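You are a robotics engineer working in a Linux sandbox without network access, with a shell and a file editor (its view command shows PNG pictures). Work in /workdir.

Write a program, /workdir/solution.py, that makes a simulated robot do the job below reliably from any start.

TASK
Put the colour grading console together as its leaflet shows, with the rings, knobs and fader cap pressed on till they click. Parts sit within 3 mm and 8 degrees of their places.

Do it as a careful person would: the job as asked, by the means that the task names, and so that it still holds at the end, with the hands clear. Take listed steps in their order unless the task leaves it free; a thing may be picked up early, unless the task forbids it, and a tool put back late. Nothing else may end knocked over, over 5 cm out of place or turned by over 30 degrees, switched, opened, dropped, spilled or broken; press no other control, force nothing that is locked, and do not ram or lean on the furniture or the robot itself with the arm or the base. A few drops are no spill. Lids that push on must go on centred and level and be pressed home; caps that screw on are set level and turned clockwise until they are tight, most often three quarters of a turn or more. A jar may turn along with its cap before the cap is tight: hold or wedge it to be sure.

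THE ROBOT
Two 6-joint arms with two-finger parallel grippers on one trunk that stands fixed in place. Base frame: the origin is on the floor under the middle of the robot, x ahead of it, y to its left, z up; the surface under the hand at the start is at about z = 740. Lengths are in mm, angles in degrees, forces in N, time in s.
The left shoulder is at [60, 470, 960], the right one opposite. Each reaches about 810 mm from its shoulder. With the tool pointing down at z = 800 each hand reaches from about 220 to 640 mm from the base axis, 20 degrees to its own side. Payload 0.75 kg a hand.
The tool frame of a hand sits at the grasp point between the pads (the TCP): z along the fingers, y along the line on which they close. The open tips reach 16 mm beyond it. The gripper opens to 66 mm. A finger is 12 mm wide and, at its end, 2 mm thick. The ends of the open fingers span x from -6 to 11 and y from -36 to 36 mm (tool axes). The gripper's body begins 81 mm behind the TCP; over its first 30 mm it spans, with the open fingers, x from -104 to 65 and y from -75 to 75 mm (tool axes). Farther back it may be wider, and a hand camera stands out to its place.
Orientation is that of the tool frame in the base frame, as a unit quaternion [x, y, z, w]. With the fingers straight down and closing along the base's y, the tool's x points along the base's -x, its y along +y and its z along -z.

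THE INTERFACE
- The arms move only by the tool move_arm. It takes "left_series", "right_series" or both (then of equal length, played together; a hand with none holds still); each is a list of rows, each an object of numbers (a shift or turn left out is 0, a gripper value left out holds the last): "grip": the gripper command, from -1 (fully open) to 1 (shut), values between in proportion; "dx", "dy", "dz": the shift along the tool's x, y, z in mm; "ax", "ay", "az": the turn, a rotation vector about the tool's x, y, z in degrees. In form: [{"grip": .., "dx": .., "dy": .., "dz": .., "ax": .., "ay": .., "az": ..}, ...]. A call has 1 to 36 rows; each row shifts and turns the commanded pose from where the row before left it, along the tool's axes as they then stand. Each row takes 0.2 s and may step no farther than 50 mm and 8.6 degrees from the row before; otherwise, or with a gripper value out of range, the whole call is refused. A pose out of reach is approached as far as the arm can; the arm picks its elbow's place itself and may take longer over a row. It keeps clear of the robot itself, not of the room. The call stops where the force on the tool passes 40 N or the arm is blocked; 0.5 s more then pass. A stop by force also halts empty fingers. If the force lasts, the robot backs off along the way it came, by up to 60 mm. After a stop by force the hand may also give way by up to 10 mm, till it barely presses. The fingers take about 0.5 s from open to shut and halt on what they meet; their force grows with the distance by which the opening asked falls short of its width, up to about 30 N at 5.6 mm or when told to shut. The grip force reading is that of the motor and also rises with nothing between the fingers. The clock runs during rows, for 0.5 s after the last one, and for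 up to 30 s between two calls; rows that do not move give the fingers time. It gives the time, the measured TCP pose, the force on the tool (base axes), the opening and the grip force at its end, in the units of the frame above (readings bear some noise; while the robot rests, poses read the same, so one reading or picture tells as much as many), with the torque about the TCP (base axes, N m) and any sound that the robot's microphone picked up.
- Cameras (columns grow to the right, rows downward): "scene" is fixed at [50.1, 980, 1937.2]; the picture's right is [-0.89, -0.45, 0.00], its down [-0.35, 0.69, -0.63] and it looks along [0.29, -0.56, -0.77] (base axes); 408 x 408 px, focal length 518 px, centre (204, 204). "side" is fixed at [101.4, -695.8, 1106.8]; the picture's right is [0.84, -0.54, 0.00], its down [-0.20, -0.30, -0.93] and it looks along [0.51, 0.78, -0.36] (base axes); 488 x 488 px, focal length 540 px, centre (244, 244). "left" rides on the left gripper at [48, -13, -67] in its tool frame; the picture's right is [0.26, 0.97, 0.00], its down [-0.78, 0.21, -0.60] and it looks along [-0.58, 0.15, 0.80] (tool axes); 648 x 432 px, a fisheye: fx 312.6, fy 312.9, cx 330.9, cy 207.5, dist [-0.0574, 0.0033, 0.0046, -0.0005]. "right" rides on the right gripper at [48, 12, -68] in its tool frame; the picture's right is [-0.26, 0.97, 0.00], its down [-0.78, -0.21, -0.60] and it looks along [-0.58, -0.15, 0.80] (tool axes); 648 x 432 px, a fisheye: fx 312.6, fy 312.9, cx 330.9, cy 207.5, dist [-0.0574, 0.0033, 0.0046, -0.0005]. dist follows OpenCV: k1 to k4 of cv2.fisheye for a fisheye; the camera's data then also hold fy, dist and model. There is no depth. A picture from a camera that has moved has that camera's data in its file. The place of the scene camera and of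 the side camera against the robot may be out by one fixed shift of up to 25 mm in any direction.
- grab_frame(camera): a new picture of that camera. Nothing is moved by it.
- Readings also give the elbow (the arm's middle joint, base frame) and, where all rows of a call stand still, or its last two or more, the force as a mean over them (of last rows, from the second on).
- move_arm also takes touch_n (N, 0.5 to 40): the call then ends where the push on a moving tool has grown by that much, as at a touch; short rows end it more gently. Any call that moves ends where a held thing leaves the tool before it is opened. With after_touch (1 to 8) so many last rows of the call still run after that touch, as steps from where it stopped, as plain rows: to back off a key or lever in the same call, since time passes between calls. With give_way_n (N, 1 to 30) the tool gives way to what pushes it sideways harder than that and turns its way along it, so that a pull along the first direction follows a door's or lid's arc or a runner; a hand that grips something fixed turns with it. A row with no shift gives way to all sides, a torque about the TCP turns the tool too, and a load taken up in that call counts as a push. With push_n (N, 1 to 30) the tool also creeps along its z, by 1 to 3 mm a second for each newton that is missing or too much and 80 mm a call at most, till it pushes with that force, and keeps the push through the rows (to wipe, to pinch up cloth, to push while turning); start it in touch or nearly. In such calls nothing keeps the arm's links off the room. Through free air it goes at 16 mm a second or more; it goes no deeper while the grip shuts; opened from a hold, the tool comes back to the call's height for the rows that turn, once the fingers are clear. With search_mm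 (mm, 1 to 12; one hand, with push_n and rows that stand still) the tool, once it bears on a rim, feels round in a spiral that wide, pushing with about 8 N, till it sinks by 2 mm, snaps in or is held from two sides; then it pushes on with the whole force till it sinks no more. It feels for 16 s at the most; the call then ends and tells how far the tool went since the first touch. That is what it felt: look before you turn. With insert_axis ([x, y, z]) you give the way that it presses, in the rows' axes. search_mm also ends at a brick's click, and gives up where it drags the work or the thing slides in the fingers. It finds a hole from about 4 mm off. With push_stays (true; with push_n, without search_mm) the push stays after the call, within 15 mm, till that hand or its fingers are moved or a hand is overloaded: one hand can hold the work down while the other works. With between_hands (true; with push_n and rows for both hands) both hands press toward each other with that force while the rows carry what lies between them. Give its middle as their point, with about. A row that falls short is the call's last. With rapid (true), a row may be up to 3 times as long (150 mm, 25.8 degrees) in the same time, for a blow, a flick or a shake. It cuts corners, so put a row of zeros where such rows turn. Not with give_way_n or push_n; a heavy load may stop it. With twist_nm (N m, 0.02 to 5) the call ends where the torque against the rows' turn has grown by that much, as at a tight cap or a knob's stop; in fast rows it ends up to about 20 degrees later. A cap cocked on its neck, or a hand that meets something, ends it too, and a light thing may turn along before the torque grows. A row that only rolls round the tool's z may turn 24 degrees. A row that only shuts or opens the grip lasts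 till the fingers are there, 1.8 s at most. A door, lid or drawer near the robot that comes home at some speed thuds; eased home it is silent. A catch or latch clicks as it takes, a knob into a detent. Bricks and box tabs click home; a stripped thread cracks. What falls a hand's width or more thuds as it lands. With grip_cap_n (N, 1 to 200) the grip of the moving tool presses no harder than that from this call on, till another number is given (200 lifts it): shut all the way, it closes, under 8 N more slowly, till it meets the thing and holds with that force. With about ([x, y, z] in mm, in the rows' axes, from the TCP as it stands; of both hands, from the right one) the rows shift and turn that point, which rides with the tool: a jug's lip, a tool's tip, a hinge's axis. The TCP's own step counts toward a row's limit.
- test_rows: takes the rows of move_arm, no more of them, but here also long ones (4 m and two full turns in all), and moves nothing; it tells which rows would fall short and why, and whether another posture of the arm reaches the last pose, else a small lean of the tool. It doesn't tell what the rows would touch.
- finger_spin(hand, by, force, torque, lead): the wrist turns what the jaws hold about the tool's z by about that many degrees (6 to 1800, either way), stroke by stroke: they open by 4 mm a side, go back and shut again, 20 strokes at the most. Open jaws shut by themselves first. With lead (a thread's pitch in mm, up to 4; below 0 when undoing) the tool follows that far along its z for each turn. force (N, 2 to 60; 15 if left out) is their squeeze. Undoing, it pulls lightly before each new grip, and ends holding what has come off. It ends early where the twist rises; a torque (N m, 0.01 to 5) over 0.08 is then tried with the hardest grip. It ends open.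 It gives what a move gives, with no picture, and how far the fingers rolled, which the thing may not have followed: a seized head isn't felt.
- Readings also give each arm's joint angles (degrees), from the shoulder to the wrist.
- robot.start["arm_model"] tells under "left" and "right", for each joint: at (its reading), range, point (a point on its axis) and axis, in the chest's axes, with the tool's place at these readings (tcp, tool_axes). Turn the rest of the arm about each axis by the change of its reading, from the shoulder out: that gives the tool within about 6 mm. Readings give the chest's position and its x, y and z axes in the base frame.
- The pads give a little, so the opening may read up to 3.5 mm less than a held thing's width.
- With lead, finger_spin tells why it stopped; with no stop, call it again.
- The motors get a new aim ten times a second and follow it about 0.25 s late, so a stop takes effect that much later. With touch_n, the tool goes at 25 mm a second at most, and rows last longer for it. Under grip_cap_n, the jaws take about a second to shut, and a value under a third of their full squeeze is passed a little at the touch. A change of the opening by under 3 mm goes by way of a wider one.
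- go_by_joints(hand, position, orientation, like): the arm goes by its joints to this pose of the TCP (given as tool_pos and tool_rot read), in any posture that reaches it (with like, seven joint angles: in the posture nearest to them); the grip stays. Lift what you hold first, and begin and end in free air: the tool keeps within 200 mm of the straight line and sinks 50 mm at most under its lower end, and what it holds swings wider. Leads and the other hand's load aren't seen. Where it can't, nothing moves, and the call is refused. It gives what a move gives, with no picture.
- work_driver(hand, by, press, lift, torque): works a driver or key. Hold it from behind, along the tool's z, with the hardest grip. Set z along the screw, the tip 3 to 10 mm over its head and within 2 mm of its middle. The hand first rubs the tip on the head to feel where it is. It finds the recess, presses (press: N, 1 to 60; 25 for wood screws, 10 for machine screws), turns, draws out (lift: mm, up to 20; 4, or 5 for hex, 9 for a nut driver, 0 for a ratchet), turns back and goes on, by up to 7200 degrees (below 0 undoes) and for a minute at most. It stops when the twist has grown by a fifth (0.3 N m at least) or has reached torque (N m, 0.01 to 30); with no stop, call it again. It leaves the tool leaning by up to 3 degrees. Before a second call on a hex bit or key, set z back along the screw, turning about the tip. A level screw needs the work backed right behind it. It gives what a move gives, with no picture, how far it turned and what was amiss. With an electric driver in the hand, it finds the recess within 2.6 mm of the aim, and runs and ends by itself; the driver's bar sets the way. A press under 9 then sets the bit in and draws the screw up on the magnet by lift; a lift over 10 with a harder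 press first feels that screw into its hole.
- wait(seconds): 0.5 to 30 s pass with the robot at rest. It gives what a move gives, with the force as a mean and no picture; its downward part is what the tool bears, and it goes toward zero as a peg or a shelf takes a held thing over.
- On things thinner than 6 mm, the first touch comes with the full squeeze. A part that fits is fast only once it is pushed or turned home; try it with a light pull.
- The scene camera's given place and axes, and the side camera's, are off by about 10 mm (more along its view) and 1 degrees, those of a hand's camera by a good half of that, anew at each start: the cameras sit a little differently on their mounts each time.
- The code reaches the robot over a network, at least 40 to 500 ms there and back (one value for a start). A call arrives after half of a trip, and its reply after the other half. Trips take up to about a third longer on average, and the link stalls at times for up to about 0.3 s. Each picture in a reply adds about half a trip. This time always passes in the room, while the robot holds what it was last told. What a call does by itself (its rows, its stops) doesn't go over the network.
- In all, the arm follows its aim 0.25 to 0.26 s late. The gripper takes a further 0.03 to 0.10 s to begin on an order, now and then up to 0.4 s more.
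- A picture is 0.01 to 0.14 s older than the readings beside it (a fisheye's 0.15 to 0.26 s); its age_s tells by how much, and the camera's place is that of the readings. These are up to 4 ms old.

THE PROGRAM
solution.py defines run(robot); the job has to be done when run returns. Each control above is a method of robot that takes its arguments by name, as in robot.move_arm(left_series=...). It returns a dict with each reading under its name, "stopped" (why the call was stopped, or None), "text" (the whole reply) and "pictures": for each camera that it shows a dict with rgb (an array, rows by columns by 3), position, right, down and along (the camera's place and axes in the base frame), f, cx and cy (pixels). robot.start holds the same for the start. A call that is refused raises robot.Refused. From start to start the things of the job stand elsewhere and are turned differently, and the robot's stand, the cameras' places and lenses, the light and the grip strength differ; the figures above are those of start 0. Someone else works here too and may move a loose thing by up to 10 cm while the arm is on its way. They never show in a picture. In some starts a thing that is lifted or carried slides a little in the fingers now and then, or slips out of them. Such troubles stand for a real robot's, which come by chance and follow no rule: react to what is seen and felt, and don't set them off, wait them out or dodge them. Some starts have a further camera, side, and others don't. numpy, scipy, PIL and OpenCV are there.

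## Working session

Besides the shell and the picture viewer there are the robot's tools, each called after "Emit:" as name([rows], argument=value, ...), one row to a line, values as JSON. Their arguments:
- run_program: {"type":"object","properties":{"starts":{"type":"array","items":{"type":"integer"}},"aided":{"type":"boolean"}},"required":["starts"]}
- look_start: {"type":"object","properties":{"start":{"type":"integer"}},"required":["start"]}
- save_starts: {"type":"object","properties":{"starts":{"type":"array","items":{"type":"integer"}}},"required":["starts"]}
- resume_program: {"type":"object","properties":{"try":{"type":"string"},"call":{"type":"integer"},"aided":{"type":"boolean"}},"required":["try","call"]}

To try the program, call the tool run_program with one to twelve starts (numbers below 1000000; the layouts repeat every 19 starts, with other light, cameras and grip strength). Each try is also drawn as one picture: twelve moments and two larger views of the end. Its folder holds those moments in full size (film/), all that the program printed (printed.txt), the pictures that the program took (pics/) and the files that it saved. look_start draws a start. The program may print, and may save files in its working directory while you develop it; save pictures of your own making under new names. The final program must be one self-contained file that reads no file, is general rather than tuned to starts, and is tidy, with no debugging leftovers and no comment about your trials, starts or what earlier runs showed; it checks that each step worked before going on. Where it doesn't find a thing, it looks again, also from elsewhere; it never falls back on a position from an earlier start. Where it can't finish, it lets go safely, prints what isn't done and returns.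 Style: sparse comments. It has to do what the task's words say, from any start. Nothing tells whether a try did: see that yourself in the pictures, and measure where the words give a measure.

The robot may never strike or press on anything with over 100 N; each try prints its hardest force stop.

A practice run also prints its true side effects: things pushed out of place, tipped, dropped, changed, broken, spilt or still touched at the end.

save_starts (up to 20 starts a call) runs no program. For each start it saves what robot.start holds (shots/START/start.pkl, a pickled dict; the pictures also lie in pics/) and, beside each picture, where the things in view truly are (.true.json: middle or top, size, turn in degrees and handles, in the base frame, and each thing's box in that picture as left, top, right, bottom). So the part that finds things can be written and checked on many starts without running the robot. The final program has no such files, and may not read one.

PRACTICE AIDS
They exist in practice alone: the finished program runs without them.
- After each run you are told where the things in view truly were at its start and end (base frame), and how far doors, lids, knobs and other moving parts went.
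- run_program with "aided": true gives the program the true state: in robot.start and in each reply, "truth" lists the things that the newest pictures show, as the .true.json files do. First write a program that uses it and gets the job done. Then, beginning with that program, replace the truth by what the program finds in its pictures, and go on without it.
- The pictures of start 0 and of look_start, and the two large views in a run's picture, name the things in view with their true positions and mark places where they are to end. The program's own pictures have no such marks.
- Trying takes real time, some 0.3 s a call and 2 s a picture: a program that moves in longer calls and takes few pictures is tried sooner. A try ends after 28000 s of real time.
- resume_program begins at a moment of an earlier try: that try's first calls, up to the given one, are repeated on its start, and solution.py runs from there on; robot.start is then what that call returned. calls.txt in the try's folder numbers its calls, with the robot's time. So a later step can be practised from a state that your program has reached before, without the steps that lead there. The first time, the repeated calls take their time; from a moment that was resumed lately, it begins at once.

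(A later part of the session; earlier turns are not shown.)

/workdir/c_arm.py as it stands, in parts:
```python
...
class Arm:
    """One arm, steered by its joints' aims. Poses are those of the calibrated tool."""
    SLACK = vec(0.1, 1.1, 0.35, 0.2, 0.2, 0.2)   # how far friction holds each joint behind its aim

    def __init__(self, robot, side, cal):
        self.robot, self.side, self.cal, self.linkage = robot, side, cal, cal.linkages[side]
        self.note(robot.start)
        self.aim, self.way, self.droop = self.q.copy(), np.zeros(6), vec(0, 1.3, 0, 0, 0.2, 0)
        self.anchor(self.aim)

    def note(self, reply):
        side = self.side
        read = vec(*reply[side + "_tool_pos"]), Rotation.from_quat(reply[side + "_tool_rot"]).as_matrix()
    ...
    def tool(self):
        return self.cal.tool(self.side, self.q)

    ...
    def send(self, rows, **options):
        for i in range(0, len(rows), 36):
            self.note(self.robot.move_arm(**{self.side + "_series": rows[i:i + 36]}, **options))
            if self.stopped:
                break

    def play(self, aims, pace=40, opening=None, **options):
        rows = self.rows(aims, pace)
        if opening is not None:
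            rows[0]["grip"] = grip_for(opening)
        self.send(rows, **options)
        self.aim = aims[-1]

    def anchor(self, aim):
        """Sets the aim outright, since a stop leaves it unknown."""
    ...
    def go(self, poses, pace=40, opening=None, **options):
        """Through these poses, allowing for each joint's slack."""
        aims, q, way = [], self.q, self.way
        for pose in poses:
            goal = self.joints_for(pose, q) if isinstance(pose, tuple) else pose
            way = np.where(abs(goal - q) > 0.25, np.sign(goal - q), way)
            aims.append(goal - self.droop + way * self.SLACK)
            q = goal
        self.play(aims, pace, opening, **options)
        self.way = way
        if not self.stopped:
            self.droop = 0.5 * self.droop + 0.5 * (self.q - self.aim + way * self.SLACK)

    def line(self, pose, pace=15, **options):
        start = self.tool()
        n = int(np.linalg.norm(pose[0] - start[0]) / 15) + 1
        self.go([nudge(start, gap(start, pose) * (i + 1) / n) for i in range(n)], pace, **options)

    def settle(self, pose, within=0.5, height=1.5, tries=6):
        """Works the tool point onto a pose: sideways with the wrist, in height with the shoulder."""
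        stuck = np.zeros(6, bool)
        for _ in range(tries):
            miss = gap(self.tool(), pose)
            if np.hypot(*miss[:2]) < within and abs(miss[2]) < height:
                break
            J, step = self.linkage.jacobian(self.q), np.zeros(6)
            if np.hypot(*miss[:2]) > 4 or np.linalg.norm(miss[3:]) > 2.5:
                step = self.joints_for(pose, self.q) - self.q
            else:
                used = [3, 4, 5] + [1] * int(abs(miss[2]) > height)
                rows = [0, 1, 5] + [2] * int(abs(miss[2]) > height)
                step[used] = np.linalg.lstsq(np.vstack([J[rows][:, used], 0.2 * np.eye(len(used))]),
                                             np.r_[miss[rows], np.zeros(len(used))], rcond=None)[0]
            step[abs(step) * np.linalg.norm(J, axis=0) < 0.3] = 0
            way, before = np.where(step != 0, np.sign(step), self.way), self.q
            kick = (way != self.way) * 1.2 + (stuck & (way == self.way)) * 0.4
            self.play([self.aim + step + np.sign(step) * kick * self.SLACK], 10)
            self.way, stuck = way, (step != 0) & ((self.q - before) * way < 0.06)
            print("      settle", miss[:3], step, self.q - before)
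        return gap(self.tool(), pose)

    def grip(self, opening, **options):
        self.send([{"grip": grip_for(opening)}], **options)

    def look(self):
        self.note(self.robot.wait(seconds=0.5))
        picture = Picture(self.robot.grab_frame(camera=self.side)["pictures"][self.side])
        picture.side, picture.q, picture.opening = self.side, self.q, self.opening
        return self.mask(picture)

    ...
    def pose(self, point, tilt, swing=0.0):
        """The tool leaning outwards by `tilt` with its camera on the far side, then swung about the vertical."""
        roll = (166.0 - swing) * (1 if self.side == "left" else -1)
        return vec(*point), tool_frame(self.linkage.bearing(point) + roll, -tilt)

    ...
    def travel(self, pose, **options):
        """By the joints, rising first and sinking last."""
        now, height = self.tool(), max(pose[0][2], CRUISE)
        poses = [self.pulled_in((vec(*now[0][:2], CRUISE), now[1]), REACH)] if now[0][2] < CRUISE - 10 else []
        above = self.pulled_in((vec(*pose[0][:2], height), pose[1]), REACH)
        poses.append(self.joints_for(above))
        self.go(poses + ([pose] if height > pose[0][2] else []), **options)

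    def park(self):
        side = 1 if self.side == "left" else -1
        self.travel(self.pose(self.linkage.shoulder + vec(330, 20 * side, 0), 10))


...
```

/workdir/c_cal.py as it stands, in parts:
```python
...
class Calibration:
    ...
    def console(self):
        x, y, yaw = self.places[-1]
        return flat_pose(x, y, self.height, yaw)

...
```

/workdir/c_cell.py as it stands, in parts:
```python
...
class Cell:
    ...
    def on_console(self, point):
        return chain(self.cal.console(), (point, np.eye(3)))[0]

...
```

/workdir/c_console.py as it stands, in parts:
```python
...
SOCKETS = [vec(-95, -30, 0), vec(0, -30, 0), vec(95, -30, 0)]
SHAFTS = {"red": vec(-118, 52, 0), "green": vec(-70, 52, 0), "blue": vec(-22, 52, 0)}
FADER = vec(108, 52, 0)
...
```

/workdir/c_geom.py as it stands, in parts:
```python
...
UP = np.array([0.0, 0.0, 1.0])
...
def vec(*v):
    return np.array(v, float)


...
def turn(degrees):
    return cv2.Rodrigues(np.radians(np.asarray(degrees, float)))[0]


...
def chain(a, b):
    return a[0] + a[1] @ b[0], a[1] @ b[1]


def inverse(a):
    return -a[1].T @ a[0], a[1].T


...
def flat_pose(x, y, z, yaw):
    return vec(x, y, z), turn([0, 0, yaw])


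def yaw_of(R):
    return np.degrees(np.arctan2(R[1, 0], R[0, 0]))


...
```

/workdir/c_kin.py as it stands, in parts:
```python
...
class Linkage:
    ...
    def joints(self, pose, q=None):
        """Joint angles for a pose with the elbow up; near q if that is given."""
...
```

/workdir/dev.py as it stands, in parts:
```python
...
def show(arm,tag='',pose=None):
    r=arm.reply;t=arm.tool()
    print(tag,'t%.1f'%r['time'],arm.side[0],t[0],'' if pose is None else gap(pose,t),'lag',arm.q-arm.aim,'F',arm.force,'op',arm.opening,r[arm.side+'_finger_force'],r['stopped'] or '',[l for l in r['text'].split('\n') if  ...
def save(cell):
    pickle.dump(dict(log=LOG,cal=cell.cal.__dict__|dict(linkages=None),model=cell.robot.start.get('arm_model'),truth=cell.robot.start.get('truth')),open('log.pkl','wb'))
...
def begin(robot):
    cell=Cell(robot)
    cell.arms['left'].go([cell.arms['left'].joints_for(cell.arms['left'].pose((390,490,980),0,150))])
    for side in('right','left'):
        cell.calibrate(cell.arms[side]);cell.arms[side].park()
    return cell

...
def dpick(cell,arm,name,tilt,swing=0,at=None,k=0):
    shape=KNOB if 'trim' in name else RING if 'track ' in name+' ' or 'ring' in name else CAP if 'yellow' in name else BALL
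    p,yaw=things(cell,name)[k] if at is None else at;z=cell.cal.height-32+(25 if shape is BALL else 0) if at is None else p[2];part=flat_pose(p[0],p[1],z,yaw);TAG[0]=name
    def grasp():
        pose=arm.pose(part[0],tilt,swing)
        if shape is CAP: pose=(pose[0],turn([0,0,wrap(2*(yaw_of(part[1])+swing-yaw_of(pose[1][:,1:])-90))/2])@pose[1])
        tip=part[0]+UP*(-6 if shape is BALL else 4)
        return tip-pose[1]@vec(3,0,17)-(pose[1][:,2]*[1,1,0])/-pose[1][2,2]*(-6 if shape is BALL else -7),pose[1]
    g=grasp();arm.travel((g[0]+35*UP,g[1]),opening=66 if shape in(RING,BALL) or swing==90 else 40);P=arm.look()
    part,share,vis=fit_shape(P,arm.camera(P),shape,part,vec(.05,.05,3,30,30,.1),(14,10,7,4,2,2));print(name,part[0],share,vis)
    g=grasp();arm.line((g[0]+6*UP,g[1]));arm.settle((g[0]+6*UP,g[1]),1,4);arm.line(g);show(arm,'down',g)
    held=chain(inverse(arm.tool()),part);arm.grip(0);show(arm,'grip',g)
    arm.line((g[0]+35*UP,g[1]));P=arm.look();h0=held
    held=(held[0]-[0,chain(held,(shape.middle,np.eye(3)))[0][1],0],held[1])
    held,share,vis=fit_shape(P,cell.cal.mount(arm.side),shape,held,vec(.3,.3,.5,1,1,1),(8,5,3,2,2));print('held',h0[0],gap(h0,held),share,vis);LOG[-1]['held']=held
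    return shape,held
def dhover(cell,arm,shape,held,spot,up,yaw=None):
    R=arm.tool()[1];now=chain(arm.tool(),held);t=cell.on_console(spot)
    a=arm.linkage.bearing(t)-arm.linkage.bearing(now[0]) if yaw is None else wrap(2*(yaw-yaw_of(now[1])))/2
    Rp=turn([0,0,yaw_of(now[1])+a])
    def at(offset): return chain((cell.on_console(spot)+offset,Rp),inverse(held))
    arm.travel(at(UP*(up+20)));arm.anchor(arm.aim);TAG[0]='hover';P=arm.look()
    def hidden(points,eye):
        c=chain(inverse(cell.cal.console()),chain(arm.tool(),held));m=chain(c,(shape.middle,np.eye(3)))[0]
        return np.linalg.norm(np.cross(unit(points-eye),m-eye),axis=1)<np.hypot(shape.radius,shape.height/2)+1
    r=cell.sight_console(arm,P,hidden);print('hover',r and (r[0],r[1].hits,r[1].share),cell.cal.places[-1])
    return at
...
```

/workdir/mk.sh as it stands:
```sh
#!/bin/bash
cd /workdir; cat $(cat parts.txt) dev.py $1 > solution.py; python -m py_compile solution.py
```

View /workdir/tmp/a.png

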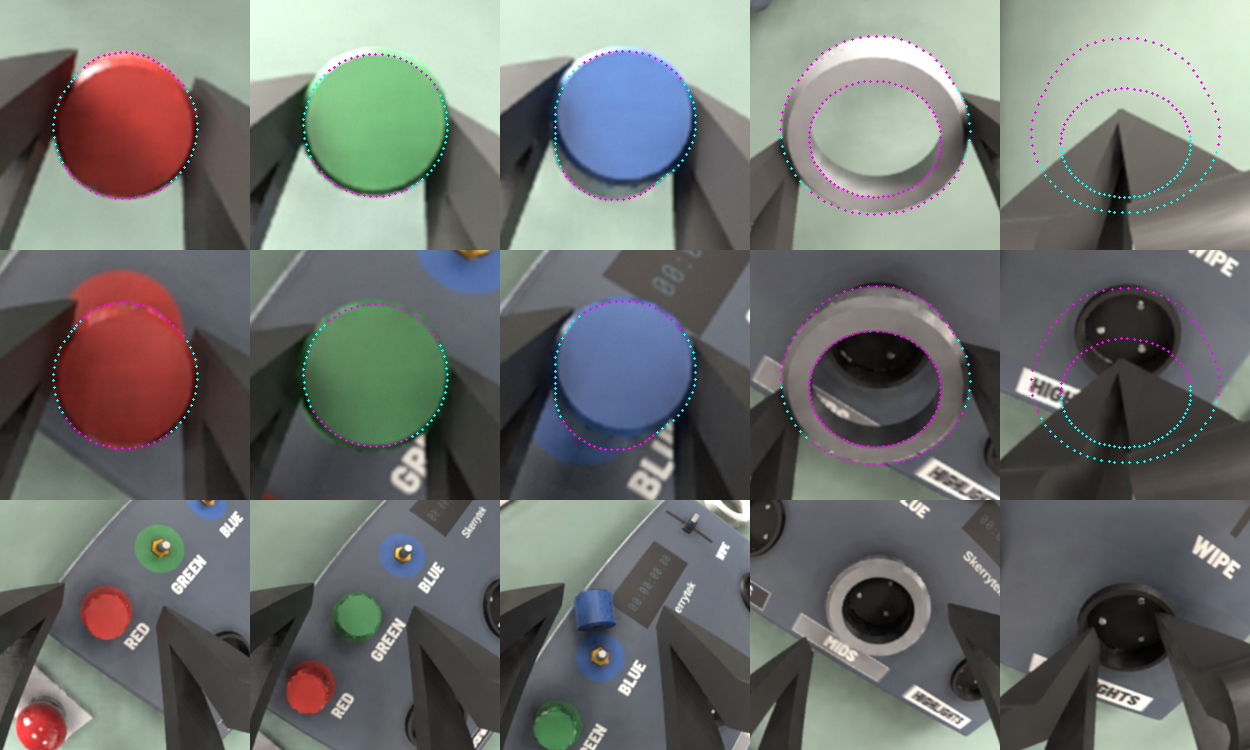

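```bash
cd /workdir; python - <<'EOF'
s=open('c_arm.py').read()
a=s.index("    def settle(self");b=s.index("    def grip(")
s=s[:a]+'''    def shift(self, by, pace=6, **options):
        point, R = self.linkage.pose(self.aim)
        self.play([self.linkage.joints((point + by, R), self.aim)], pace, **options)

    def sink(self, point, stages, **options):
        """Down to these heights over a point, making up for what each stage missed."""
        for height in stages:
            miss = point + height * UP - self.tool()[0]
            self.shift(vec(*miss[:2], min(miss[2], 0)), **options)
            if self.stopped:
                break

    def relax(self):
        self.anchor(self.q - self.droop)

'''+s[b:]
s=s.replace("np.where(abs(goal - q) > 0.25, np.sign(goal - q), way)","np.where(abs(goal - q) > self.FINE, np.sign(goal - q), way)")
s=s.replace("behind its aim\n","behind its aim\n    FINE = vec(0.06, 0.2, 0.3, 0.3, 0.25, 0.4)\n")
open('c_arm.py','w').write(s)
s=open('dev.py').read()
s=s.replace("arm.line((g[0]+6*UP,g[1]));arm.settle((g[0]+6*UP,g[1]),1,4);arm.line(g);","arm.line((g[0]+22*UP,g[1]));arm.sink(g[0],(10,4,0));")
s=s.replace("vec(.3,.3,.5,1,1,1),(8,5,3,2,2)","vec(1,1,4,4,4,4),(4,3,2,2)")
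s=s.replace("arm.anchor(arm.aim);TAG[0]='hover'","TAG[0]='hover'")
s=s.replace("'lag',arm.q-arm.aim,","")
s+='''
def dsearch(arm,at,top,off,push=14):
    g=at(UP*top+off);arm.line((g[0]+14*UP,g[1]));arm.sink(g[0],(8,3));show(arm,'above',at(UP*top))
    arm.send([{}]*2,push_n=push,search_mm=5,insert_axis=(arm.tool()[1].T@-UP).tolist());show(arm,'search',at(UP*0))
def dgo(arm,opening):
    arm.grip(opening);show(arm,'open');arm.relax();t=arm.tool();arm.line((t[0]+40*UP,t[1]));TAG[0]='left';arm.look()
def dball(cell,arm,held,k):
    at=dhover(cell,arm,BALL,held,SOCKETS[k],30);g=at(UP*11);arm.sink(g[0],(20,8,1));show(arm,'ball',g);dgo(arm,50)
'''
open('dev.py','w').write(s)
EOF
cat > e6.py <<'EOF'
def run(robot):
    cell=begin(robot);L,R=cell.arms['left'],cell.arms['right']
    try:
        _,held=dpick(cell,L,'trackball',15);dball(cell,L,held,0);L.park()
        _,held=dpick(cell,R,'trackball',18,at=(cell.on_console(SOCKETS[0]+11*UP),0));dball(cell,R,held,1)
        shape,held=dpick(cell,R,'grey trackball ring',5);at=dhover(cell,R,shape,held,SOCKETS[1],25);dsearch(R,at,8,vec(0,2,0));dgo(R,66);R.park()
        for colour,tilt,off in(('red',25,(0,0,0)),('green',30,(2,2,0)),('blue',43,(-2,1.5,0))):
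            shape,held=dpick(cell,L,colour+' trim',tilt);at=dhover(cell,L,shape,held,SHAFTS[colour],14)
            dsearch(L,at,14,vec(*off));dgo(L,40)
        shape,held=dpick(cell,L,'yellow',28);now=chain(L.tool(),held);spot=flat_pose(330,0,cell.cal.height-32,yaw_of(now[1])-25);g=chain(spot,inverse(held))
        L.travel((g[0]+30*UP,g[1]));L.sink(g[0],(12,3,-2));show(L,'relay',g);dgo(L,40);L.park()
        shape,held=dpick(cell,R,'yellow',8,at=(spot[0],yaw_of(spot[1])))
        at=dhover(cell,R,shape,held,FADER,14,yaw_of(cell.cal.console()[1]));print(R.q);dsearch(R,at,14,vec(1,1,0));dgo(R,40);R.park()
    finally: save(cell)
EOF
./mk.sh e6.py
```

```text
(no output)
```

Emit:
run_program(starts=[5], aided=true)

```text
start 5: the program ran to its end; ended at 322 s after 226 calls; force stops 0; side effects: none; picture: runs/010_start5/film.png
truly, at the start (base frame, mm): grading console case middle [504.0, -76.0, 763.0], turned -88.0 degrees; trackball middle [457.0, 127.0, 765.0], turned -88.0 degrees; trackball middle [527.0, 130.0, 765.0], turned -88.0 degrees; trackball middle [597.0, 133.0, 765.0], turned -88.0 degrees; black trackball ring middle [634.0, -309.0, 749.0], turned 70.0 degrees; grey trackball ring middle [446.0, -344.0, 749.0], turned 84.0 degrees; white trackball ring middle [546.0, -346.0, 749.0], turned 97.0 degrees; red trim knob middle [472.0, 226.0, 749.0], turned 86.0 degrees; green trim knob middle [520.0, 203.0, 749.0], turned 68.0 degrees; blue trim knob middle [432.0, 197.0, 749.0], turned 79.0 degrees; yellow fader cap middle [622.0, 220.0, 749.0], turned 1.0 degrees
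truly, at the end (base frame, mm): grading console case middle [504.0, -76.0, 763.0], turned -88.0 degrees; trackball middle [474.0, -77.0, 783.0], turned -102.0 degrees; trackball middle [525.0, 131.0, 765.0], turned -88.0 degrees; trackball middle [595.0, 133.0, 765.0], turned -88.0 degrees; black trackball ring middle [634.0, -309.0, 749.0], turned 70.0 degrees; grey trackball ring middle [474.0, -77.0, 781.0], turned 109.0 degrees; white trackball ring middle [546.0, -346.0, 749.0], turned 97.0 degrees; red trim knob middle [552.0, 44.0, 784.0], turned 75.0 degrees; green trim knob middle [574.0, -18.0, 783.0], turned 34.0 degrees; blue trim knob middle [555.0, -52.0, 785.0], turned 70.0 degrees; yellow fader cap middle [559.0, -182.0, 784.0], turned -88.0 degrees; brass thumb nut middle [440.0, -475.0, 747.0], turned 90.0 degrees; white guide roller middle [433.0, -540.0, 752.0], turned -90.0 degrees; white guide roller middle [491.0, -540.0, 752.0], turned -90.0 degrees; brass thumb nut middle [500.0, -475.0, 747.0], turned 90.0 degrees; steel sprocket middle [556.0, -540.0, 752.0], turned -65.0 degrees
```

```bash
cd /workdir; tail -n +17 runs/010*/out.txt | cut -c1-330
```

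```text
trackball [456.81 124.72 763.11] 0.8333333333333334 1.0
down t70.3 l [453.36 130.16 772.23] [-0.19  0.77 -0.52  0.04  0.31  0.28] F [ 1.7 -1.5  4. ] op 66.1 0.1  
grip t71.9 l [453.43 129.83 771.75] [-0.12  0.44 -1.01  0.07  0.14  0.33] F [0.7 0.6 5.7] op 38.2 29.2  
held [ 3.89  0.28 10.46] [-0.42 -0.1  -0.17  0.    0.   -0.  ] 0.3469387755102041 0.6805555555555556
hover (0.3393550994948507, 156, 0.8715083798882681) [502.58 -78.67 -88.59]
ball t82.1 l [466.62  21.46 790.83] [-0.98  0.53  0.45  0.06 -0.18 -0.18] F [ 1.2 -0.8  3.4] op 38.2 28.0  
open t83.4 l [465.52  21.59 788.3 ]  F [ 1.8 -3.2  2.9] op 50.5 0.0  
trackball [469.67  16.2  781.58] 0.6944444444444444 1.0
down t100.2 r [466.99  11.68 791.29] [ 0.03  1.01  0.47 -0.66  0.75 -0.16] F [-18.3 -21.2   3.1] op 66.0 0.0  
grip t101.8 r [467.6   12.19 791.08] [ 0.64  1.52  0.26 -0.64  0.74  0.2 ] F [ 1.1 -0.8  4.9] op 38.3 28.2  
held [ 2.15  0.47 10.82] [-0.17 -0.16 -0.15  0.    0.   -0.  ] 0.5416666666666666 0.6666666666666666
hover (0.3259216651599224, 125, 0.7716049382716049) [502.57 -78.66 -88.59]
ball t111.7 r [469.89 -83.41 792.37] [ 0.22  0.1   1.38  0.51 -0.27  0.44] F [4.1 3.5 5. ] op 38.3 27.7  
open t113.2 r [469.99 -83.51 792.27]  F [-3.7 -3.4  0.1] op 50.4 0.1  
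grey trackball ring [ 442.66 -346.21  738.28] 0.6597222222222222 1.0
down t125.4 r [ 438.08 -347.71  758.24] [-1.31  0.54 -0.72  0.11 -0.16  0.11] F [0.2 0.5 5.3] op 65.8 0.0  
grip t126.9 r [ 437.76 -347.39  757.64] [-1.63  0.85 -1.32  0.24 -0.03 -0.06] F [-4.2 -1.7  4.1] op 56.7 28.7  
held [ 2.86  1.16 20.3 ] [-0.15 -1.04 -0.    0.03 -0.05  0.  ] 0.546875 0.8888888888888888
hover (0.4377787502452606, 138, 0.9324324324324325) [502.53 -78.66 -88.58]
above t136.9 r [468.98 -81.15 801.26] [-1.    2.02  2.8  -0.17 -0.09 -0.08] F [4.8 3.9 4.8] op 56.7 28.3  
search t139.3 r [470.02 -82.92 789.89] [ 0.04  0.24 -0.57 -0.3  -0.09 -0.11] F [-6.  -5.5  0.9] op 56.7 27.6 stopped in row 2 (right hand): it sank and bears again, or is held from two sides; the commanded pose is now the measured one ['the right tool went since the first touch: [0.2, -0.9, -1.3]', 'heard: snap', 'stopped in row
open t140.3 r [470.22 -83.33 789.9 ]  F [-7.5 -6.9 -0.4] op 66.3 0.1  
red trim [473.79 222.86 738.54] 0.9305555555555556 1.0
down t155.1 l [470.12 226.14 757.02] [ 1.03 -1.4   0.33  0.17  0.23 -0.27] F [-4.4  1.6  5.2] op 40.5 0.0  
grip t156.2 l [470.44 226.34 756.82] [ 1.35 -1.2   0.14  0.23  0.16 -0.31] F [-6.1  2.8  4. ] op 20.6 27.3  
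held [-3.26 -0.3  18.84] [-0.2   0.11 -0.19  0.01  0.06  0.  ] 0.7941176470588235 0.4722222222222222
hover (0.4081562586067915, 213, 0.7859778597785978) [502.4  -78.52 -88.57]
above t165.8 l [546.61  45.88 802.44] [-2.03  1.42 -0.49  0.7   0.91 -0.22] F [-19.3  13.8   3. ] op 20.6 27.3  
search t168.7 l [548.65  44.36 790.43] [ 0.01 -0.1   1.51  0.32  0.46 -0.44] F [-12.7   9.8   0.4] op 20.6 27.7 stopped in row 2 (left hand): it sank and bears again, or is held from two sides; the commanded pose is now the measured one ['the left tool went since the first touch: [-0.3, -0.1, -0.8]', 'heard: snap', 'stopped in r
open t169.8 l [549.05  43.83 790.74]  F [ 9.6 -9.  -1. ] op 39.7 0.0  
green trim [521.87 200.03 738.6 ] 0.7777777777777778 1.0
down t181.9 l [517.47 204.17 756.22] [ 0.65 -0.78  0.4  -0.36 -0.56  0.03] F [-4.   1.3  4.5] op 39.7 0.1  
grip t182.9 l [517.39 204.56 755.75] [ 0.57 -0.4  -0.07 -0.18 -0.53  0.04] F [-8.   4.   4.6] op 21.0 28.0  
held [-3.79 -0.06 18.24] [ 0.27 -0.15  0.12 -0.   -0.01 -0.  ] 0.9428571428571428 0.4861111111111111
hover (0.33777776474828713, 220, 0.7801418439716312) [502.31 -78.48 -88.57]
above t192.9 l [552.84  -1.45 809.82] [ 3.87  0.52  7.57 -0.2  -0.19 -0.12] F [-0.1 -0.8  5.1] op 21.0 27.8  
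search t205.2 l [561.79  -9.68 785.32] [12.83 -7.71 -2.93 -2.95 -2.26 -0.18] F [10.  -7.7  1.5] op 20.3 28.2 stopped in row 2 (left hand): it sank and bears again, or is held from two sides; the commanded pose is now the measured one ['the left tool went since the first touch: [7.3, -6.1, -16.3]', 'stopped in row 2 (left hand): 
open t206.2 l [561.82  -9.51 785.23]  F [ 3.4 -3.3 -0.7] op 40.6 0.1  
blue trim [433.16 193.02 738.71] 0.6805555555555556 1.0
down t219.3 l [428.03 198.37 753.43] [-0.52 -0.27  0.33 -0.13 -0.07  0.45] F [-6.9  4.6  7.7] op 40.6 0.1  
grip t220.3 l [428.52 198.05 753.32] [-0.03 -0.58  0.22 -0.18 -0.17  0.42] F [-6.3  4.3  7.4] op 20.5 28.2  
held [-4.67 -0.52 15.79] [-0.52  1.17 -0.44  0.01  0.03  0.01] 0.5757575757575758 0.4583333333333333
hover (0.12034743297833528, 184, 0.832579185520362) [502.28 -78.31 -88.59]
above t231.6 l [549.57 -48.33 809.81] [-1.42  0.56 10.58 -0.14 -0.33  0.48] F [ 9.9 -9.  -2.2] op 20.5 28.4  
search t239.3 l [549.35 -49.96 788.1 ] [-1.64 -1.07  2.86 -2.89 -5.39  0.83] F [-0.2  0.6  3.1] op 20.5 28.3 stopped in row 2 (left hand): it sank and bears again, or is held from two sides; the commanded pose is now the measured one ['the left tool went since the first touch: [-1.7, 0.6, -9.5]', 'stopped in row 2 (left hand): i
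open t240.1 l [546.73 -53.46 790.69]  F [-6.1  2.4  1.2] op 40.5 0.0  
yellow [622.7  216.84 738.46] 0.4027777777777778 1.0
down t260.2 l [617.91 213.84 758.54] [ 2.12 -2.94  2.48 -0.44 -0.89  0.02] F [ 4.8 -3.1  3.9] op 40.4 0.2  
grip t261.2 l [617.79 213.66 758.23] [ 2.   -3.13  2.17 -0.52 -0.83  0.01] F [ 2.4 -2.4  5.5] op 15.9 28.1  
held [-5.47 -3.12 19.89] [ 0.04  2.94  0.04  0.01  0.   -0.01] 0.48 0.3472222222222222
relay t271.0 l [325.19   1.68 760.15] [-0.38 -0.34  1.6   0.14 -0.11 -0.49] F [-7.1 13.2 10.2] op 15.9 28.1  
open t272.4 l [325.38   1.48 760.16]  F [0.6 0.1 0.3] op 40.5 0.1  
yellow [330.41  -0.36 738.3 ] 0.5694444444444444 1.0
down t297.4 r [334.59  -1.34 759.82] [ 0.25  0.89  1.1  -1.    0.58  0.13] F [ -8.5 -12.8   3.4] op 40.2 0.0  
grip t298.4 r [334.88  -0.83 759.71] [ 0.55  1.4   1.   -0.86  0.52  0.11] F [-2.7 -5.8  3.1] op 15.6 28.2  
held [ 1.12 -0.47 21.9 ] [-0.22  0.47 -0.01  0.04 -0.    0.01] 0.6896551724137931 0.4027777777777778
hover (0.6874746453485797, 107, 0.781021897810219) [502.76 -78.07 -88.53]
[ 26.72  51.71  52.62   8.59  72.47 112.87]
above t308.4 r [ 558.95 -188.36  808.69] [ 0.9   0.3   2.97 -0.53  0.65 -0.17] F [-23.6 -11.5   2. ] op 15.6 28.3  
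search t314.7 r [ 557.58 -189.24  791.89] [-0.47 -0.57  0.17  0.85 -0.9  -0.26] F [-12.9  -6.1  -0.7] op 15.6 27.9 stopped in row 2 (right hand): it sank and bears again, or is held from two sides; the commanded pose is now the measured one ['the right tool went since the first touch: [-3.4, -2.3, -10.9]', 'heard: snap', 'stoppe
open t315.7 r [ 557.38 -189.34  791.99]  F [-13.1  -6.   -0.1] op 40.5 0.0  
```

```bash
cd /workdir
cat > e7.py <<'EOF'
def run(robot):
    cell=begin(robot)
    try:
      for arm in cell.arms.values():
        s=-1 if arm.side=='left' else 1;TAG[0]='survey'
        for r,b in((330,32),(500,28),(420,58),(560,48)):
            arm.travel(arm.pose(arm.linkage.shoulder+turn([0,0,s*b])@vec(r,0,-30),33));arm.look()
        arm.park()
    finally: save(cell)
EOF
./mk.sh e7.py
```

```text
(no output)
```

Emit:
run_program(starts=[1,2,7,12,15,22,29,37], aided=true)

```text
start 1: the program ran to its end; ended at 121 s after 67 calls; force stops 0; side effects: none; picture: runs/011_start1/film.png
truly, at the start (base frame, mm): grading console case middle [481.0, -88.0, 763.0], turned -100.0 degrees; trackball middle [388.0, 125.0, 765.0], turned -92.0 degrees; trackball middle [458.0, 122.0, 765.0], turned -92.0 degrees; trackball middle [528.0, 120.0, 765.0], turned -92.0 degrees; black trackball ring middle [624.0, -304.0, 749.0], turned 98.0 degrees; grey trackball ring middle [412.0, -320.0, 749.0], turned 111.0 degrees; white trackball ring middle [544.0, -337.0, 749.0], turned 88.0 degrees; red trim knob middle [527.0, 234.0, 749.0], turned 53.0 degrees; green trim knob middle [622.0, 129.0, 749.0], turned 106.0 degrees; blue trim knob middle [445.0, 199.0, 749.0], turned 87.0 degrees; yellow fader cap middle [690.0, 153.0,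 749.0], turned -23.0 degrees; ball rest middle [458.0, 122.0, 744.0], turned -92.0 degrees
truly, at the end (base frame, mm): grading console case middle [481.0, -88.0, 763.0], turned -100.0 degrees; trackball middle [388.0, 125.0, 765.0], turned -92.0 degrees; trackball middle [458.0, 122.0, 765.0], turned -92.0 degrees; trackball middle [528.0, 120.0, 765.0], turned -92.0 degrees; black trackball ring middle [624.0, -304.0, 749.0], turned 98.0 degrees; grey trackball ring middle [412.0, -320.0, 749.0], turned 111.0 degrees; white trackball ring middle [544.0, -337.0, 749.0], turned 88.0 degrees; red trim knob middle [527.0, 234.0, 749.0], turned 53.0 degrees; green trim knob middle [622.0, 129.0, 749.0], turned 106.0 degrees; blue trim knob middle [445.0, 199.0, 749.0], turned 87.0 degrees; yellow fader cap middle [690.0, 153.0, 749.0], turned -23.0 degrees; white guide roller middle [433.0, -540.0, 752.0], turned -90.0 degrees; brass thumb nut middle [440.0, -475.0, 747.0], turned 90.0 degrees; white guide roller middle [491.0, -540.0, 752.0], turned -90.0 degrees; brass thumb nut middle [500.0, -475.0, 747.0], turned 90.0 degrees; steel sprocket middle [556.0, -540.0, 752.0], turned -65.0 degrees

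start 2: the program ran to its end; ended at 93 s after 67 calls; force stops 0; side effects: none; picture: runs/011_start2/film.png
truly, at the start (base frame, mm): grading console case middle [537.0, -79.0, 763.0], turned -92.0 degrees; trackball middle [398.0, 132.0, 765.0], turned -89.0 degrees; trackball middle [468.0, 133.0, 765.0], turned -89.0 degrees; trackball middle [538.0, 134.0, 765.0], turned -89.0 degrees; black trackball ring middle [644.0, -348.0, 749.0], turned 88.0 degrees; grey trackball ring middle [309.0, -248.0, 749.0], turned 75.0 degrees; white trackball ring middle [398.0, -307.0, 749.0], turned 81.0 degrees; red trim knob middle [495.0, 192.0, 749.0], turned 96.0 degrees; green trim knob middle [562.0, 201.0, 749.0], turned 92.0 degrees; blue trim knob middle [440.0, 192.0, 749.0], turned 70.0 degrees; yellow fader cap middle [536.0, 242.0, 749.0], turned -4.0 degrees; ball rest middle [468.0, 133.0, 744.0], turned -89.0 degrees
truly, at the end (base frame, mm): grading console case middle [537.0, -79.0, 763.0], turned -92.0 degrees; trackball middle [398.0, 132.0, 765.0], turned -89.0 degrees; trackball middle [468.0, 133.0, 765.0], turned -89.0 degrees; trackball middle [538.0, 134.0, 765.0], turned -89.0 degrees; black trackball ring middle [644.0, -348.0, 749.0], turned 88.0 degrees; grey trackball ring middle [309.0, -248.0, 749.0], turned 75.0 degrees; white trackball ring middle [398.0, -307.0, 749.0], turned 81.0 degrees; red trim knob middle [495.0, 192.0, 749.0], turned 96.0 degrees; green trim knob middle [562.0, 201.0, 749.0], turned 92.0 degrees; blue trim knob middle [440.0, 192.0, 749.0], turned 70.0 degrees; yellow fader cap middle [536.0, 242.0, 749.0], turned -4.0 degrees; brass thumb nut middle [440.0, -475.0, 747.0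], turned 90.0 degrees; white guide roller middle [433.0, -540.0, 752.0], turned -90.0 degrees; white guide roller middle [491.0, -540.0, 752.0], turned -90.0 degrees; brass thumb nut middle [500.0, -475.0, 747.0], turned 90.0 degrees; steel sprocket middle [556.0, -540.0, 752.0], turned -65.0 degrees

start 7: the program ran to its end; ended at 113 s after 67 calls; force stops 0; side effects: none; picture: runs/011_start7/film.png
truly, at the start (base frame, mm): grading console case middle [532.0, -95.0, 763.0], turned -104.0 degrees; trackball middle [462.0, 126.0, 765.0], turned -90.0 degrees; trackball middle [532.0, 126.0, 765.0], turned -90.0 degrees; trackball middle [602.0, 126.0, 765.0], turned -90.0 degrees; black trackball ring middle [629.0, -332.0, 749.0], turned 99.0 degrees; grey trackball ring middle [326.0, -292.0, 749.0], turned 113.0 degrees; white trackball ring middle [497.0, -322.0, 749.0], turned 78.0 degrees; red trim knob middle [384.0, 117.0, 749.0], turned 60.0 degrees; green trim knob middle [663.0, 161.0, 749.0], turned 72.0 degrees; blue trim knob middle [414.0, 198.0, 749.0], turned 108.0 degrees; yellow fader cap middle [617.0, 239.0, 749.0], turned -42.0 degrees; ball rest middle [532.0, 126.0, 744.0], turned -90.0 degrees; brass thumb nut middle [440.0, -475.0, 747.0], turned 90.0 degrees
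truly, at the end (base frame, mm): grading console case middle [532.0, -95.0, 763.0], turned -104.0 degrees; trackball middle [462.0, 126.0, 765.0], turned -90.0 degrees; trackball middle [532.0, 126.0, 765.0], turned -90.0 degrees; trackball middle [602.0, 126.0, 765.0], turned -90.0 degrees; black trackball ring middle [629.0, -332.0, 749.0], turned 99.0 degrees; grey trackball ring middle [326.0, -292.0, 749.0], turned 113.0 degrees; white trackball ring middle [497.0, -322.0, 749.0], turned 78.0 degrees; red trim knob middle [384.0, 117.0, 749.0], turned 60.0 degrees; green trim knob middle [663.0, 161.0, 749.0], turned 72.0 degrees; blue trim knob middle [414.0, 198.0, 749.0], turned 108.0 degrees; yellow fader cap middle [617.0, 239.0, 749.0], turned -42.0 degrees; brass thumb nut middle [440.0, -475.0, 747.0], turned 90.0 degrees; white guide roller middle [433.0, -540.0, 752.0], turned -90.0 degrees; white guide roller middle [491.0, -540.0, 752.0], turned -90.0 degrees; brass thumb nut middle [500.0, -475.0, 747.0], turned 90.0 degrees; steel sprocket middle [556.0, -540.0, 752.0], turned -65.0 degrees

start 12: the program ran to its end; ended at 109 s after 67 calls; force stops 0; side effects: none; picture: runs/011_start12/film.png
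truly, at the start (base frame, mm): grading console case middle [488.0, -106.0, 763.0], turned -94.0 degrees; trackball middle [531.0, 129.0, 765.0], turned -99.0 degrees; trackball middle [600.0, 118.0, 765.0], turned -99.0 degrees; trackball middle [669.0, 107.0, 765.0], turned -99.0 degrees; black trackball ring middle [676.0, -240.0, 749.0], turned 95.0 degrees; grey trackball ring middle [326.0, -256.0, 749.0], turned 85.0 degrees; white trackball ring middle [585.0, -328.0, 749.0], turned 110.0 degrees; red trim knob middle [439.0, 228.0, 749.0], turned 72.0 degrees; green trim knob middle [540.0, 236.0, 749.0], turned 112.0 degrees; blue trim knob middle [413.0, 95.0, 749.0], turned 67.0 degrees; yellow fader cap middle [620.0, 224.0, 749.0], turned -30.0 degrees; ball rest middle [600.0, 118.0, 744.0], turned -99.0 degrees; brass thumb nut middle [440.0, -475.0, 747.0], turned 90.0 degrees
truly, at the end (base frame, mm): grading console case middle [488.0, -106.0, 763.0], turned -94.0 degrees; trackball middle [531.0, 129.0, 765.0], turned -99.0 degrees; trackball middle [600.0, 118.0, 765.0], turned -99.0 degrees; trackball middle [669.0, 107.0, 765.0], turned -99.0 degrees; black trackball ring middle [676.0, -240.0, 749.0], turned 95.0 degrees; grey trackball ring middle [326.0, -256.0, 749.0], turned 85.0 degrees; white trackball ring middle [585.0, -328.0, 749.0], turned 110.0 degrees; red trim knob middle [439.0, 228.0, 749.0], turned 72.0 degrees; green trim knob middle [540.0, 236.0, 749.0], turned 112.0 degrees; blue trim knob middle [413.0, 95.0, 749.0], turned 67.0 degrees; yellow fader cap middle [620.0, 224.0, 749.0], turned -30.0 degrees; white guide roller middle [433.0, -540.0, 752.0], turned -90.0 degrees; brass thumb nut middle [440.0, -475.0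, 747.0], turned 90.0 degrees; white guide roller middle [491.0, -540.0, 752.0], turned -90.0 degrees; brass thumb nut middle [500.0, -475.0, 747.0], turned 90.0 degrees; steel sprocket middle [556.0, -540.0, 752.0], turned -65.0 degrees

start 15: the program ran to its end; ended at 112 s after 67 calls; force stops 0; side effects: none; picture: runs/011_start15/film.png
truly, at the start (base frame, mm): grading console case middle [502.0, -99.0, 763.0], turned -87.0 degrees; trackball middle [382.0, 111.0, 765.0], turned -83.0 degrees; trackball middle [452.0, 120.0, 765.0], turned -83.0 degrees; trackball middle [521.0, 128.0, 765.0], turned -83.0 degrees; black trackball ring middle [693.0, -286.0, 749.0], turned 69.0 degrees; grey trackball ring middle [316.0, -211.0, 749.0], turned 87.0 degrees; white trackball ring middle [589.0, -312.0, 749.0], turned 61.0 degrees; red trim knob middle [502.0, 200.0, 749.0], turned 100.0 degrees; green trim knob middle [628.0, 87.0, 749.0], turned 90.0 degrees; blue trim knob middle [545.0, 237.0, 749.0], turned 88.0 degrees; yellow fader cap middle [679.0, 135.0, 749.0], turned -12.0 degrees; ball rest middle [452.0, 120.0, 744.0], turned -83.0 degrees
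truly, at the end (base frame, mm): grading console case middle [502.0, -99.0, 763.0], turned -87.0 degrees; trackball middle [382.0, 111.0, 765.0], turned -83.0 degrees; trackball middle [452.0, 120.0, 765.0], turned -83.0 degrees; trackball middle [521.0, 128.0, 765.0], turned -83.0 degrees; black trackball ring middle [693.0, -286.0, 749.0], turned 69.0 degrees; grey trackball ring middle [316.0, -211.0, 749.0], turned 87.0 degrees; white trackball ring middle [589.0, -312.0, 749.0], turned 61.0 degrees; red trim knob middle [502.0, 200.0, 749.0], turned 100.0 degrees; green trim knob middle [628.0, 87.0, 749.0], turned 90.0 degrees; blue trim knob middle [545.0, 237.0, 749.0], turned 88.0 degrees; yellow fader cap middle [679.0, 135.0, 749.0], turned -12.0 degrees; brass thumb nut middle [440.0, -475.0, 747.0], turned 90.0 degrees; white guide roller middle [433.0, -540.0, 752.0], turned -90.0 degrees; white guide roller middle [491.0, -540.0, 752.0], turned -90.0 degrees; brass thumb nut middle [500.0, -475.0, 747.0], turned 90.0 degrees; steel sprocket middle [556.0, -540.0, 752.0], turned -65.0 degrees

start 22: the program ran to its end; ended at 108 s after 67 calls; force stops 0; side effects: none; picture: runs/011_start22/film.png
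truly, at the start (base frame, mm): grading console case middle [547.0, -92.0, 763.0], turned -80.0 degrees; trackball middle [437.0, 131.0, 765.0], turned -95.0 degrees; trackball middle [506.0, 126.0, 765.0], turned -95.0 degrees; trackball middle [576.0, 120.0, 765.0], turned -95.0 degrees; black trackball ring middle [621.0, -339.0, 749.0], turned 79.0 degrees; grey trackball ring middle [332.0, -269.0, 749.0], turned 98.0 degrees; white trackball ring middle [486.0, -343.0, 749.0], turned 104.0 degrees; red trim knob middle [643.0, 198.0, 749.0], turned 125.0 degrees; green trim knob middle [577.0, 202.0, 749.0], turned 77.0 degrees; blue trim knob middle [358.0, 103.0, 749.0], turned 94.0 degrees; yellow fader cap middle [529.0, 232.0, 749.0], turned 2.0 degrees; brass thumb nut middle [440.0, -475.0, 747.0], turned 90.0 degrees; brass thumb nut middle [500.0, -475.0, 747.0], turned 90.0 degrees; red film gate middle [575.0, -468.0, 760.0], turned -5.0 degrees; white guide roller middle [433.0, -540.0, 752.0], turned -90.0 degrees
truly, at the end (base frame, mm): grading console case middle [547.0, -92.0, 763.0], turned -80.0 degrees; trackball middle [437.0, 131.0, 765.0], turned -95.0 degrees; trackball middle [506.0, 126.0, 765.0], turned -95.0 degrees; trackball middle [576.0, 120.0, 765.0], turned -95.0 degrees; black trackball ring middle [621.0, -339.0, 749.0], turned 79.0 degrees; grey trackball ring middle [332.0, -269.0, 749.0], turned 98.0 degrees; white trackball ring middle [486.0, -343.0, 749.0], turned 104.0 degrees; red trim knob middle [643.0, 198.0, 749.0], turned 125.0 degrees; green trim knob middle [577.0, 202.0, 749.0], turned 77.0 degrees; blue trim knob middle [358.0, 103.0, 749.0], turned 94.0 degrees; yellow fader cap middle [529.0, 232.0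, 749.0], turned 2.0 degrees; white guide roller middle [433.0, -540.0, 752.0], turned -90.0 degrees; brass thumb nut middle [440.0, -475.0, 747.0], turned 90.0 degrees; white guide roller middle [491.0, -540.0, 752.0], turned -90.0 degrees; brass thumb nut middle [500.0, -475.0, 747.0], turned 90.0 degrees; steel sprocket middle [556.0, -540.0, 752.0], turned -65.0 degrees

start 29: the program ran to its end; ended at 116 s after 67 calls; force stops 0; side effects: none; picture: runs/011_start29/film.png
truly, at the start (base frame, mm): grading console case middle [504.0, -103.0, 763.0], turned -96.0 degrees; trackball middle [485.0, 121.0, 765.0], turned -93.0 degrees; trackball middle [555.0, 117.0, 765.0], turned -93.0 degrees; trackball middle [625.0, 113.0, 765.0], turned -93.0 degrees; black trackball ring middle [657.0, -262.0, 749.0], turned 61.0 degrees; grey trackball ring middle [352.0, -240.0, 749.0], turned 86.0 degrees; white trackball ring middle [486.0, -305.0, 749.0], turned 90.0 degrees; red trim knob middle [400.0, 143.0, 749.0], turned 54.0 degrees; green trim knob middle [583.0, 199.0, 749.0], turned 84.0 degrees; blue trim knob middle [501.0, 222.0, 749.0], turned 53.0 degrees; yellow fader cap middle [674.0, 196.0, 749.0], turned 6.0 degrees; ball rest middle [555.0, 117.0, 744.0], turned -93.0 degrees
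truly, at the end (base frame, mm): grading console case middle [504.0, -103.0, 763.0], turned -96.0 degrees; trackball middle [485.0, 121.0, 765.0], turned -93.0 degrees; trackball middle [555.0, 117.0, 765.0], turned -93.0 degrees; trackball middle [625.0, 113.0, 765.0], turned -93.0 degrees; black trackball ring middle [657.0, -262.0, 749.0], turned 61.0 degrees; grey trackball ring middle [352.0, -240.0, 749.0], turned 86.0 degrees; white trackball ring middle [486.0, -305.0, 749.0], turned 90.0 degrees; red trim knob middle [400.0, 143.0, 749.0], turned 54.0 degrees; green trim knob middle [583.0, 199.0, 749.0], turned 84.0 degrees; blue trim knob middle [501.0, 222.0, 749.0], turned 53.0 degrees; yellow fader cap middle [674.0, 196.0, 749.0], turned 6.0 degrees; white guide roller middle [433.0, -540.0, 752.0], turned -90.0 degrees; brass thumb nut middle [440.0, -475.0, 747.0], turned 90.0 degrees; white guide roller middle [491.0, -540.0, 752.0], turned -90.0 degrees; brass thumb nut middle [500.0, -475.0, 747.0], turned 90.0 degrees; steel sprocket middle [556.0, -540.0, 752.0], turned -65.0 degrees

start 37: the program ran to its end; ended at 96 s after 67 calls; force stops 0; side effects: none; picture: runs/011_start37/film.png
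truly, at the start (base frame, mm): grading console case middle [553.0, -89.0, 763.0], turned -93.0 degrees; trackball middle [445.0, 120.0, 765.0], turned -90.0 degrees; trackball middle [515.0, 120.0, 765.0], turned -90.0 degrees; trackball middle [585.0, 120.0, 765.0], turned -90.0 degrees; black trackball ring middle [619.0, -326.0, 749.0], turned 121.0 degrees; grey trackball ring middle [374.0, -216.0, 749.0], turned 60.0 degrees; white trackball ring middle [519.0, -344.0, 749.0], turned 106.0 degrees; red trim knob middle [382.0, 102.0, 749.0], turned 64.0 degrees; green trim knob middle [632.0, 177.0, 749.0], turned 62.0 degrees; blue trim knob middle [456.0, 193.0, 749.0], turned 108.0 degrees; yellow fader cap middle [529.0, 232.0, 749.0], turned -19.0 degrees; ball rest middle [515.0, 120.0, 744.0], turned -90.0 degrees
truly, at the end (base frame, mm): grading console case middle [553.0, -89.0, 763.0], turned -93.0 degrees; trackball middle [445.0, 120.0, 765.0], turned -90.0 degrees; trackball middle [515.0, 120.0, 765.0], turned -90.0 degrees; trackball middle [585.0, 120.0, 765.0], turned -90.0 degrees; black trackball ring middle [619.0, -326.0, 749.0], turned 121.0 degrees; grey trackball ring middle [374.0, -216.0, 749.0], turned 60.0 degrees; white trackball ring middle [519.0, -344.0, 749.0], turned 106.0 degrees; red trim knob middle [382.0, 102.0, 749.0], turned 64.0 degrees; green trim knob middle [632.0, 177.0, 749.0], turned 62.0 degrees; blue trim knob middle [456.0, 193.0, 749.0], turned 108.0 degrees; yellow fader cap middle [529.0, 232.0, 749.0], turned -19.0 degrees; white guide roller middle [433.0, -540.0, 752.0], turned -90.0 degrees; brass thumb nut middle [440.0, -475.0, 747.0], turned 90.0 degrees; white guide roller middle [491.0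, -540.0, 752.0], turned -90.0 degrees; brass thumb nut middle [500.0, -475.0, 747.0], turned 90.0 degrees; steel sprocket middle [556.0, -540.0, 752.0], turned -65.0 degrees
```

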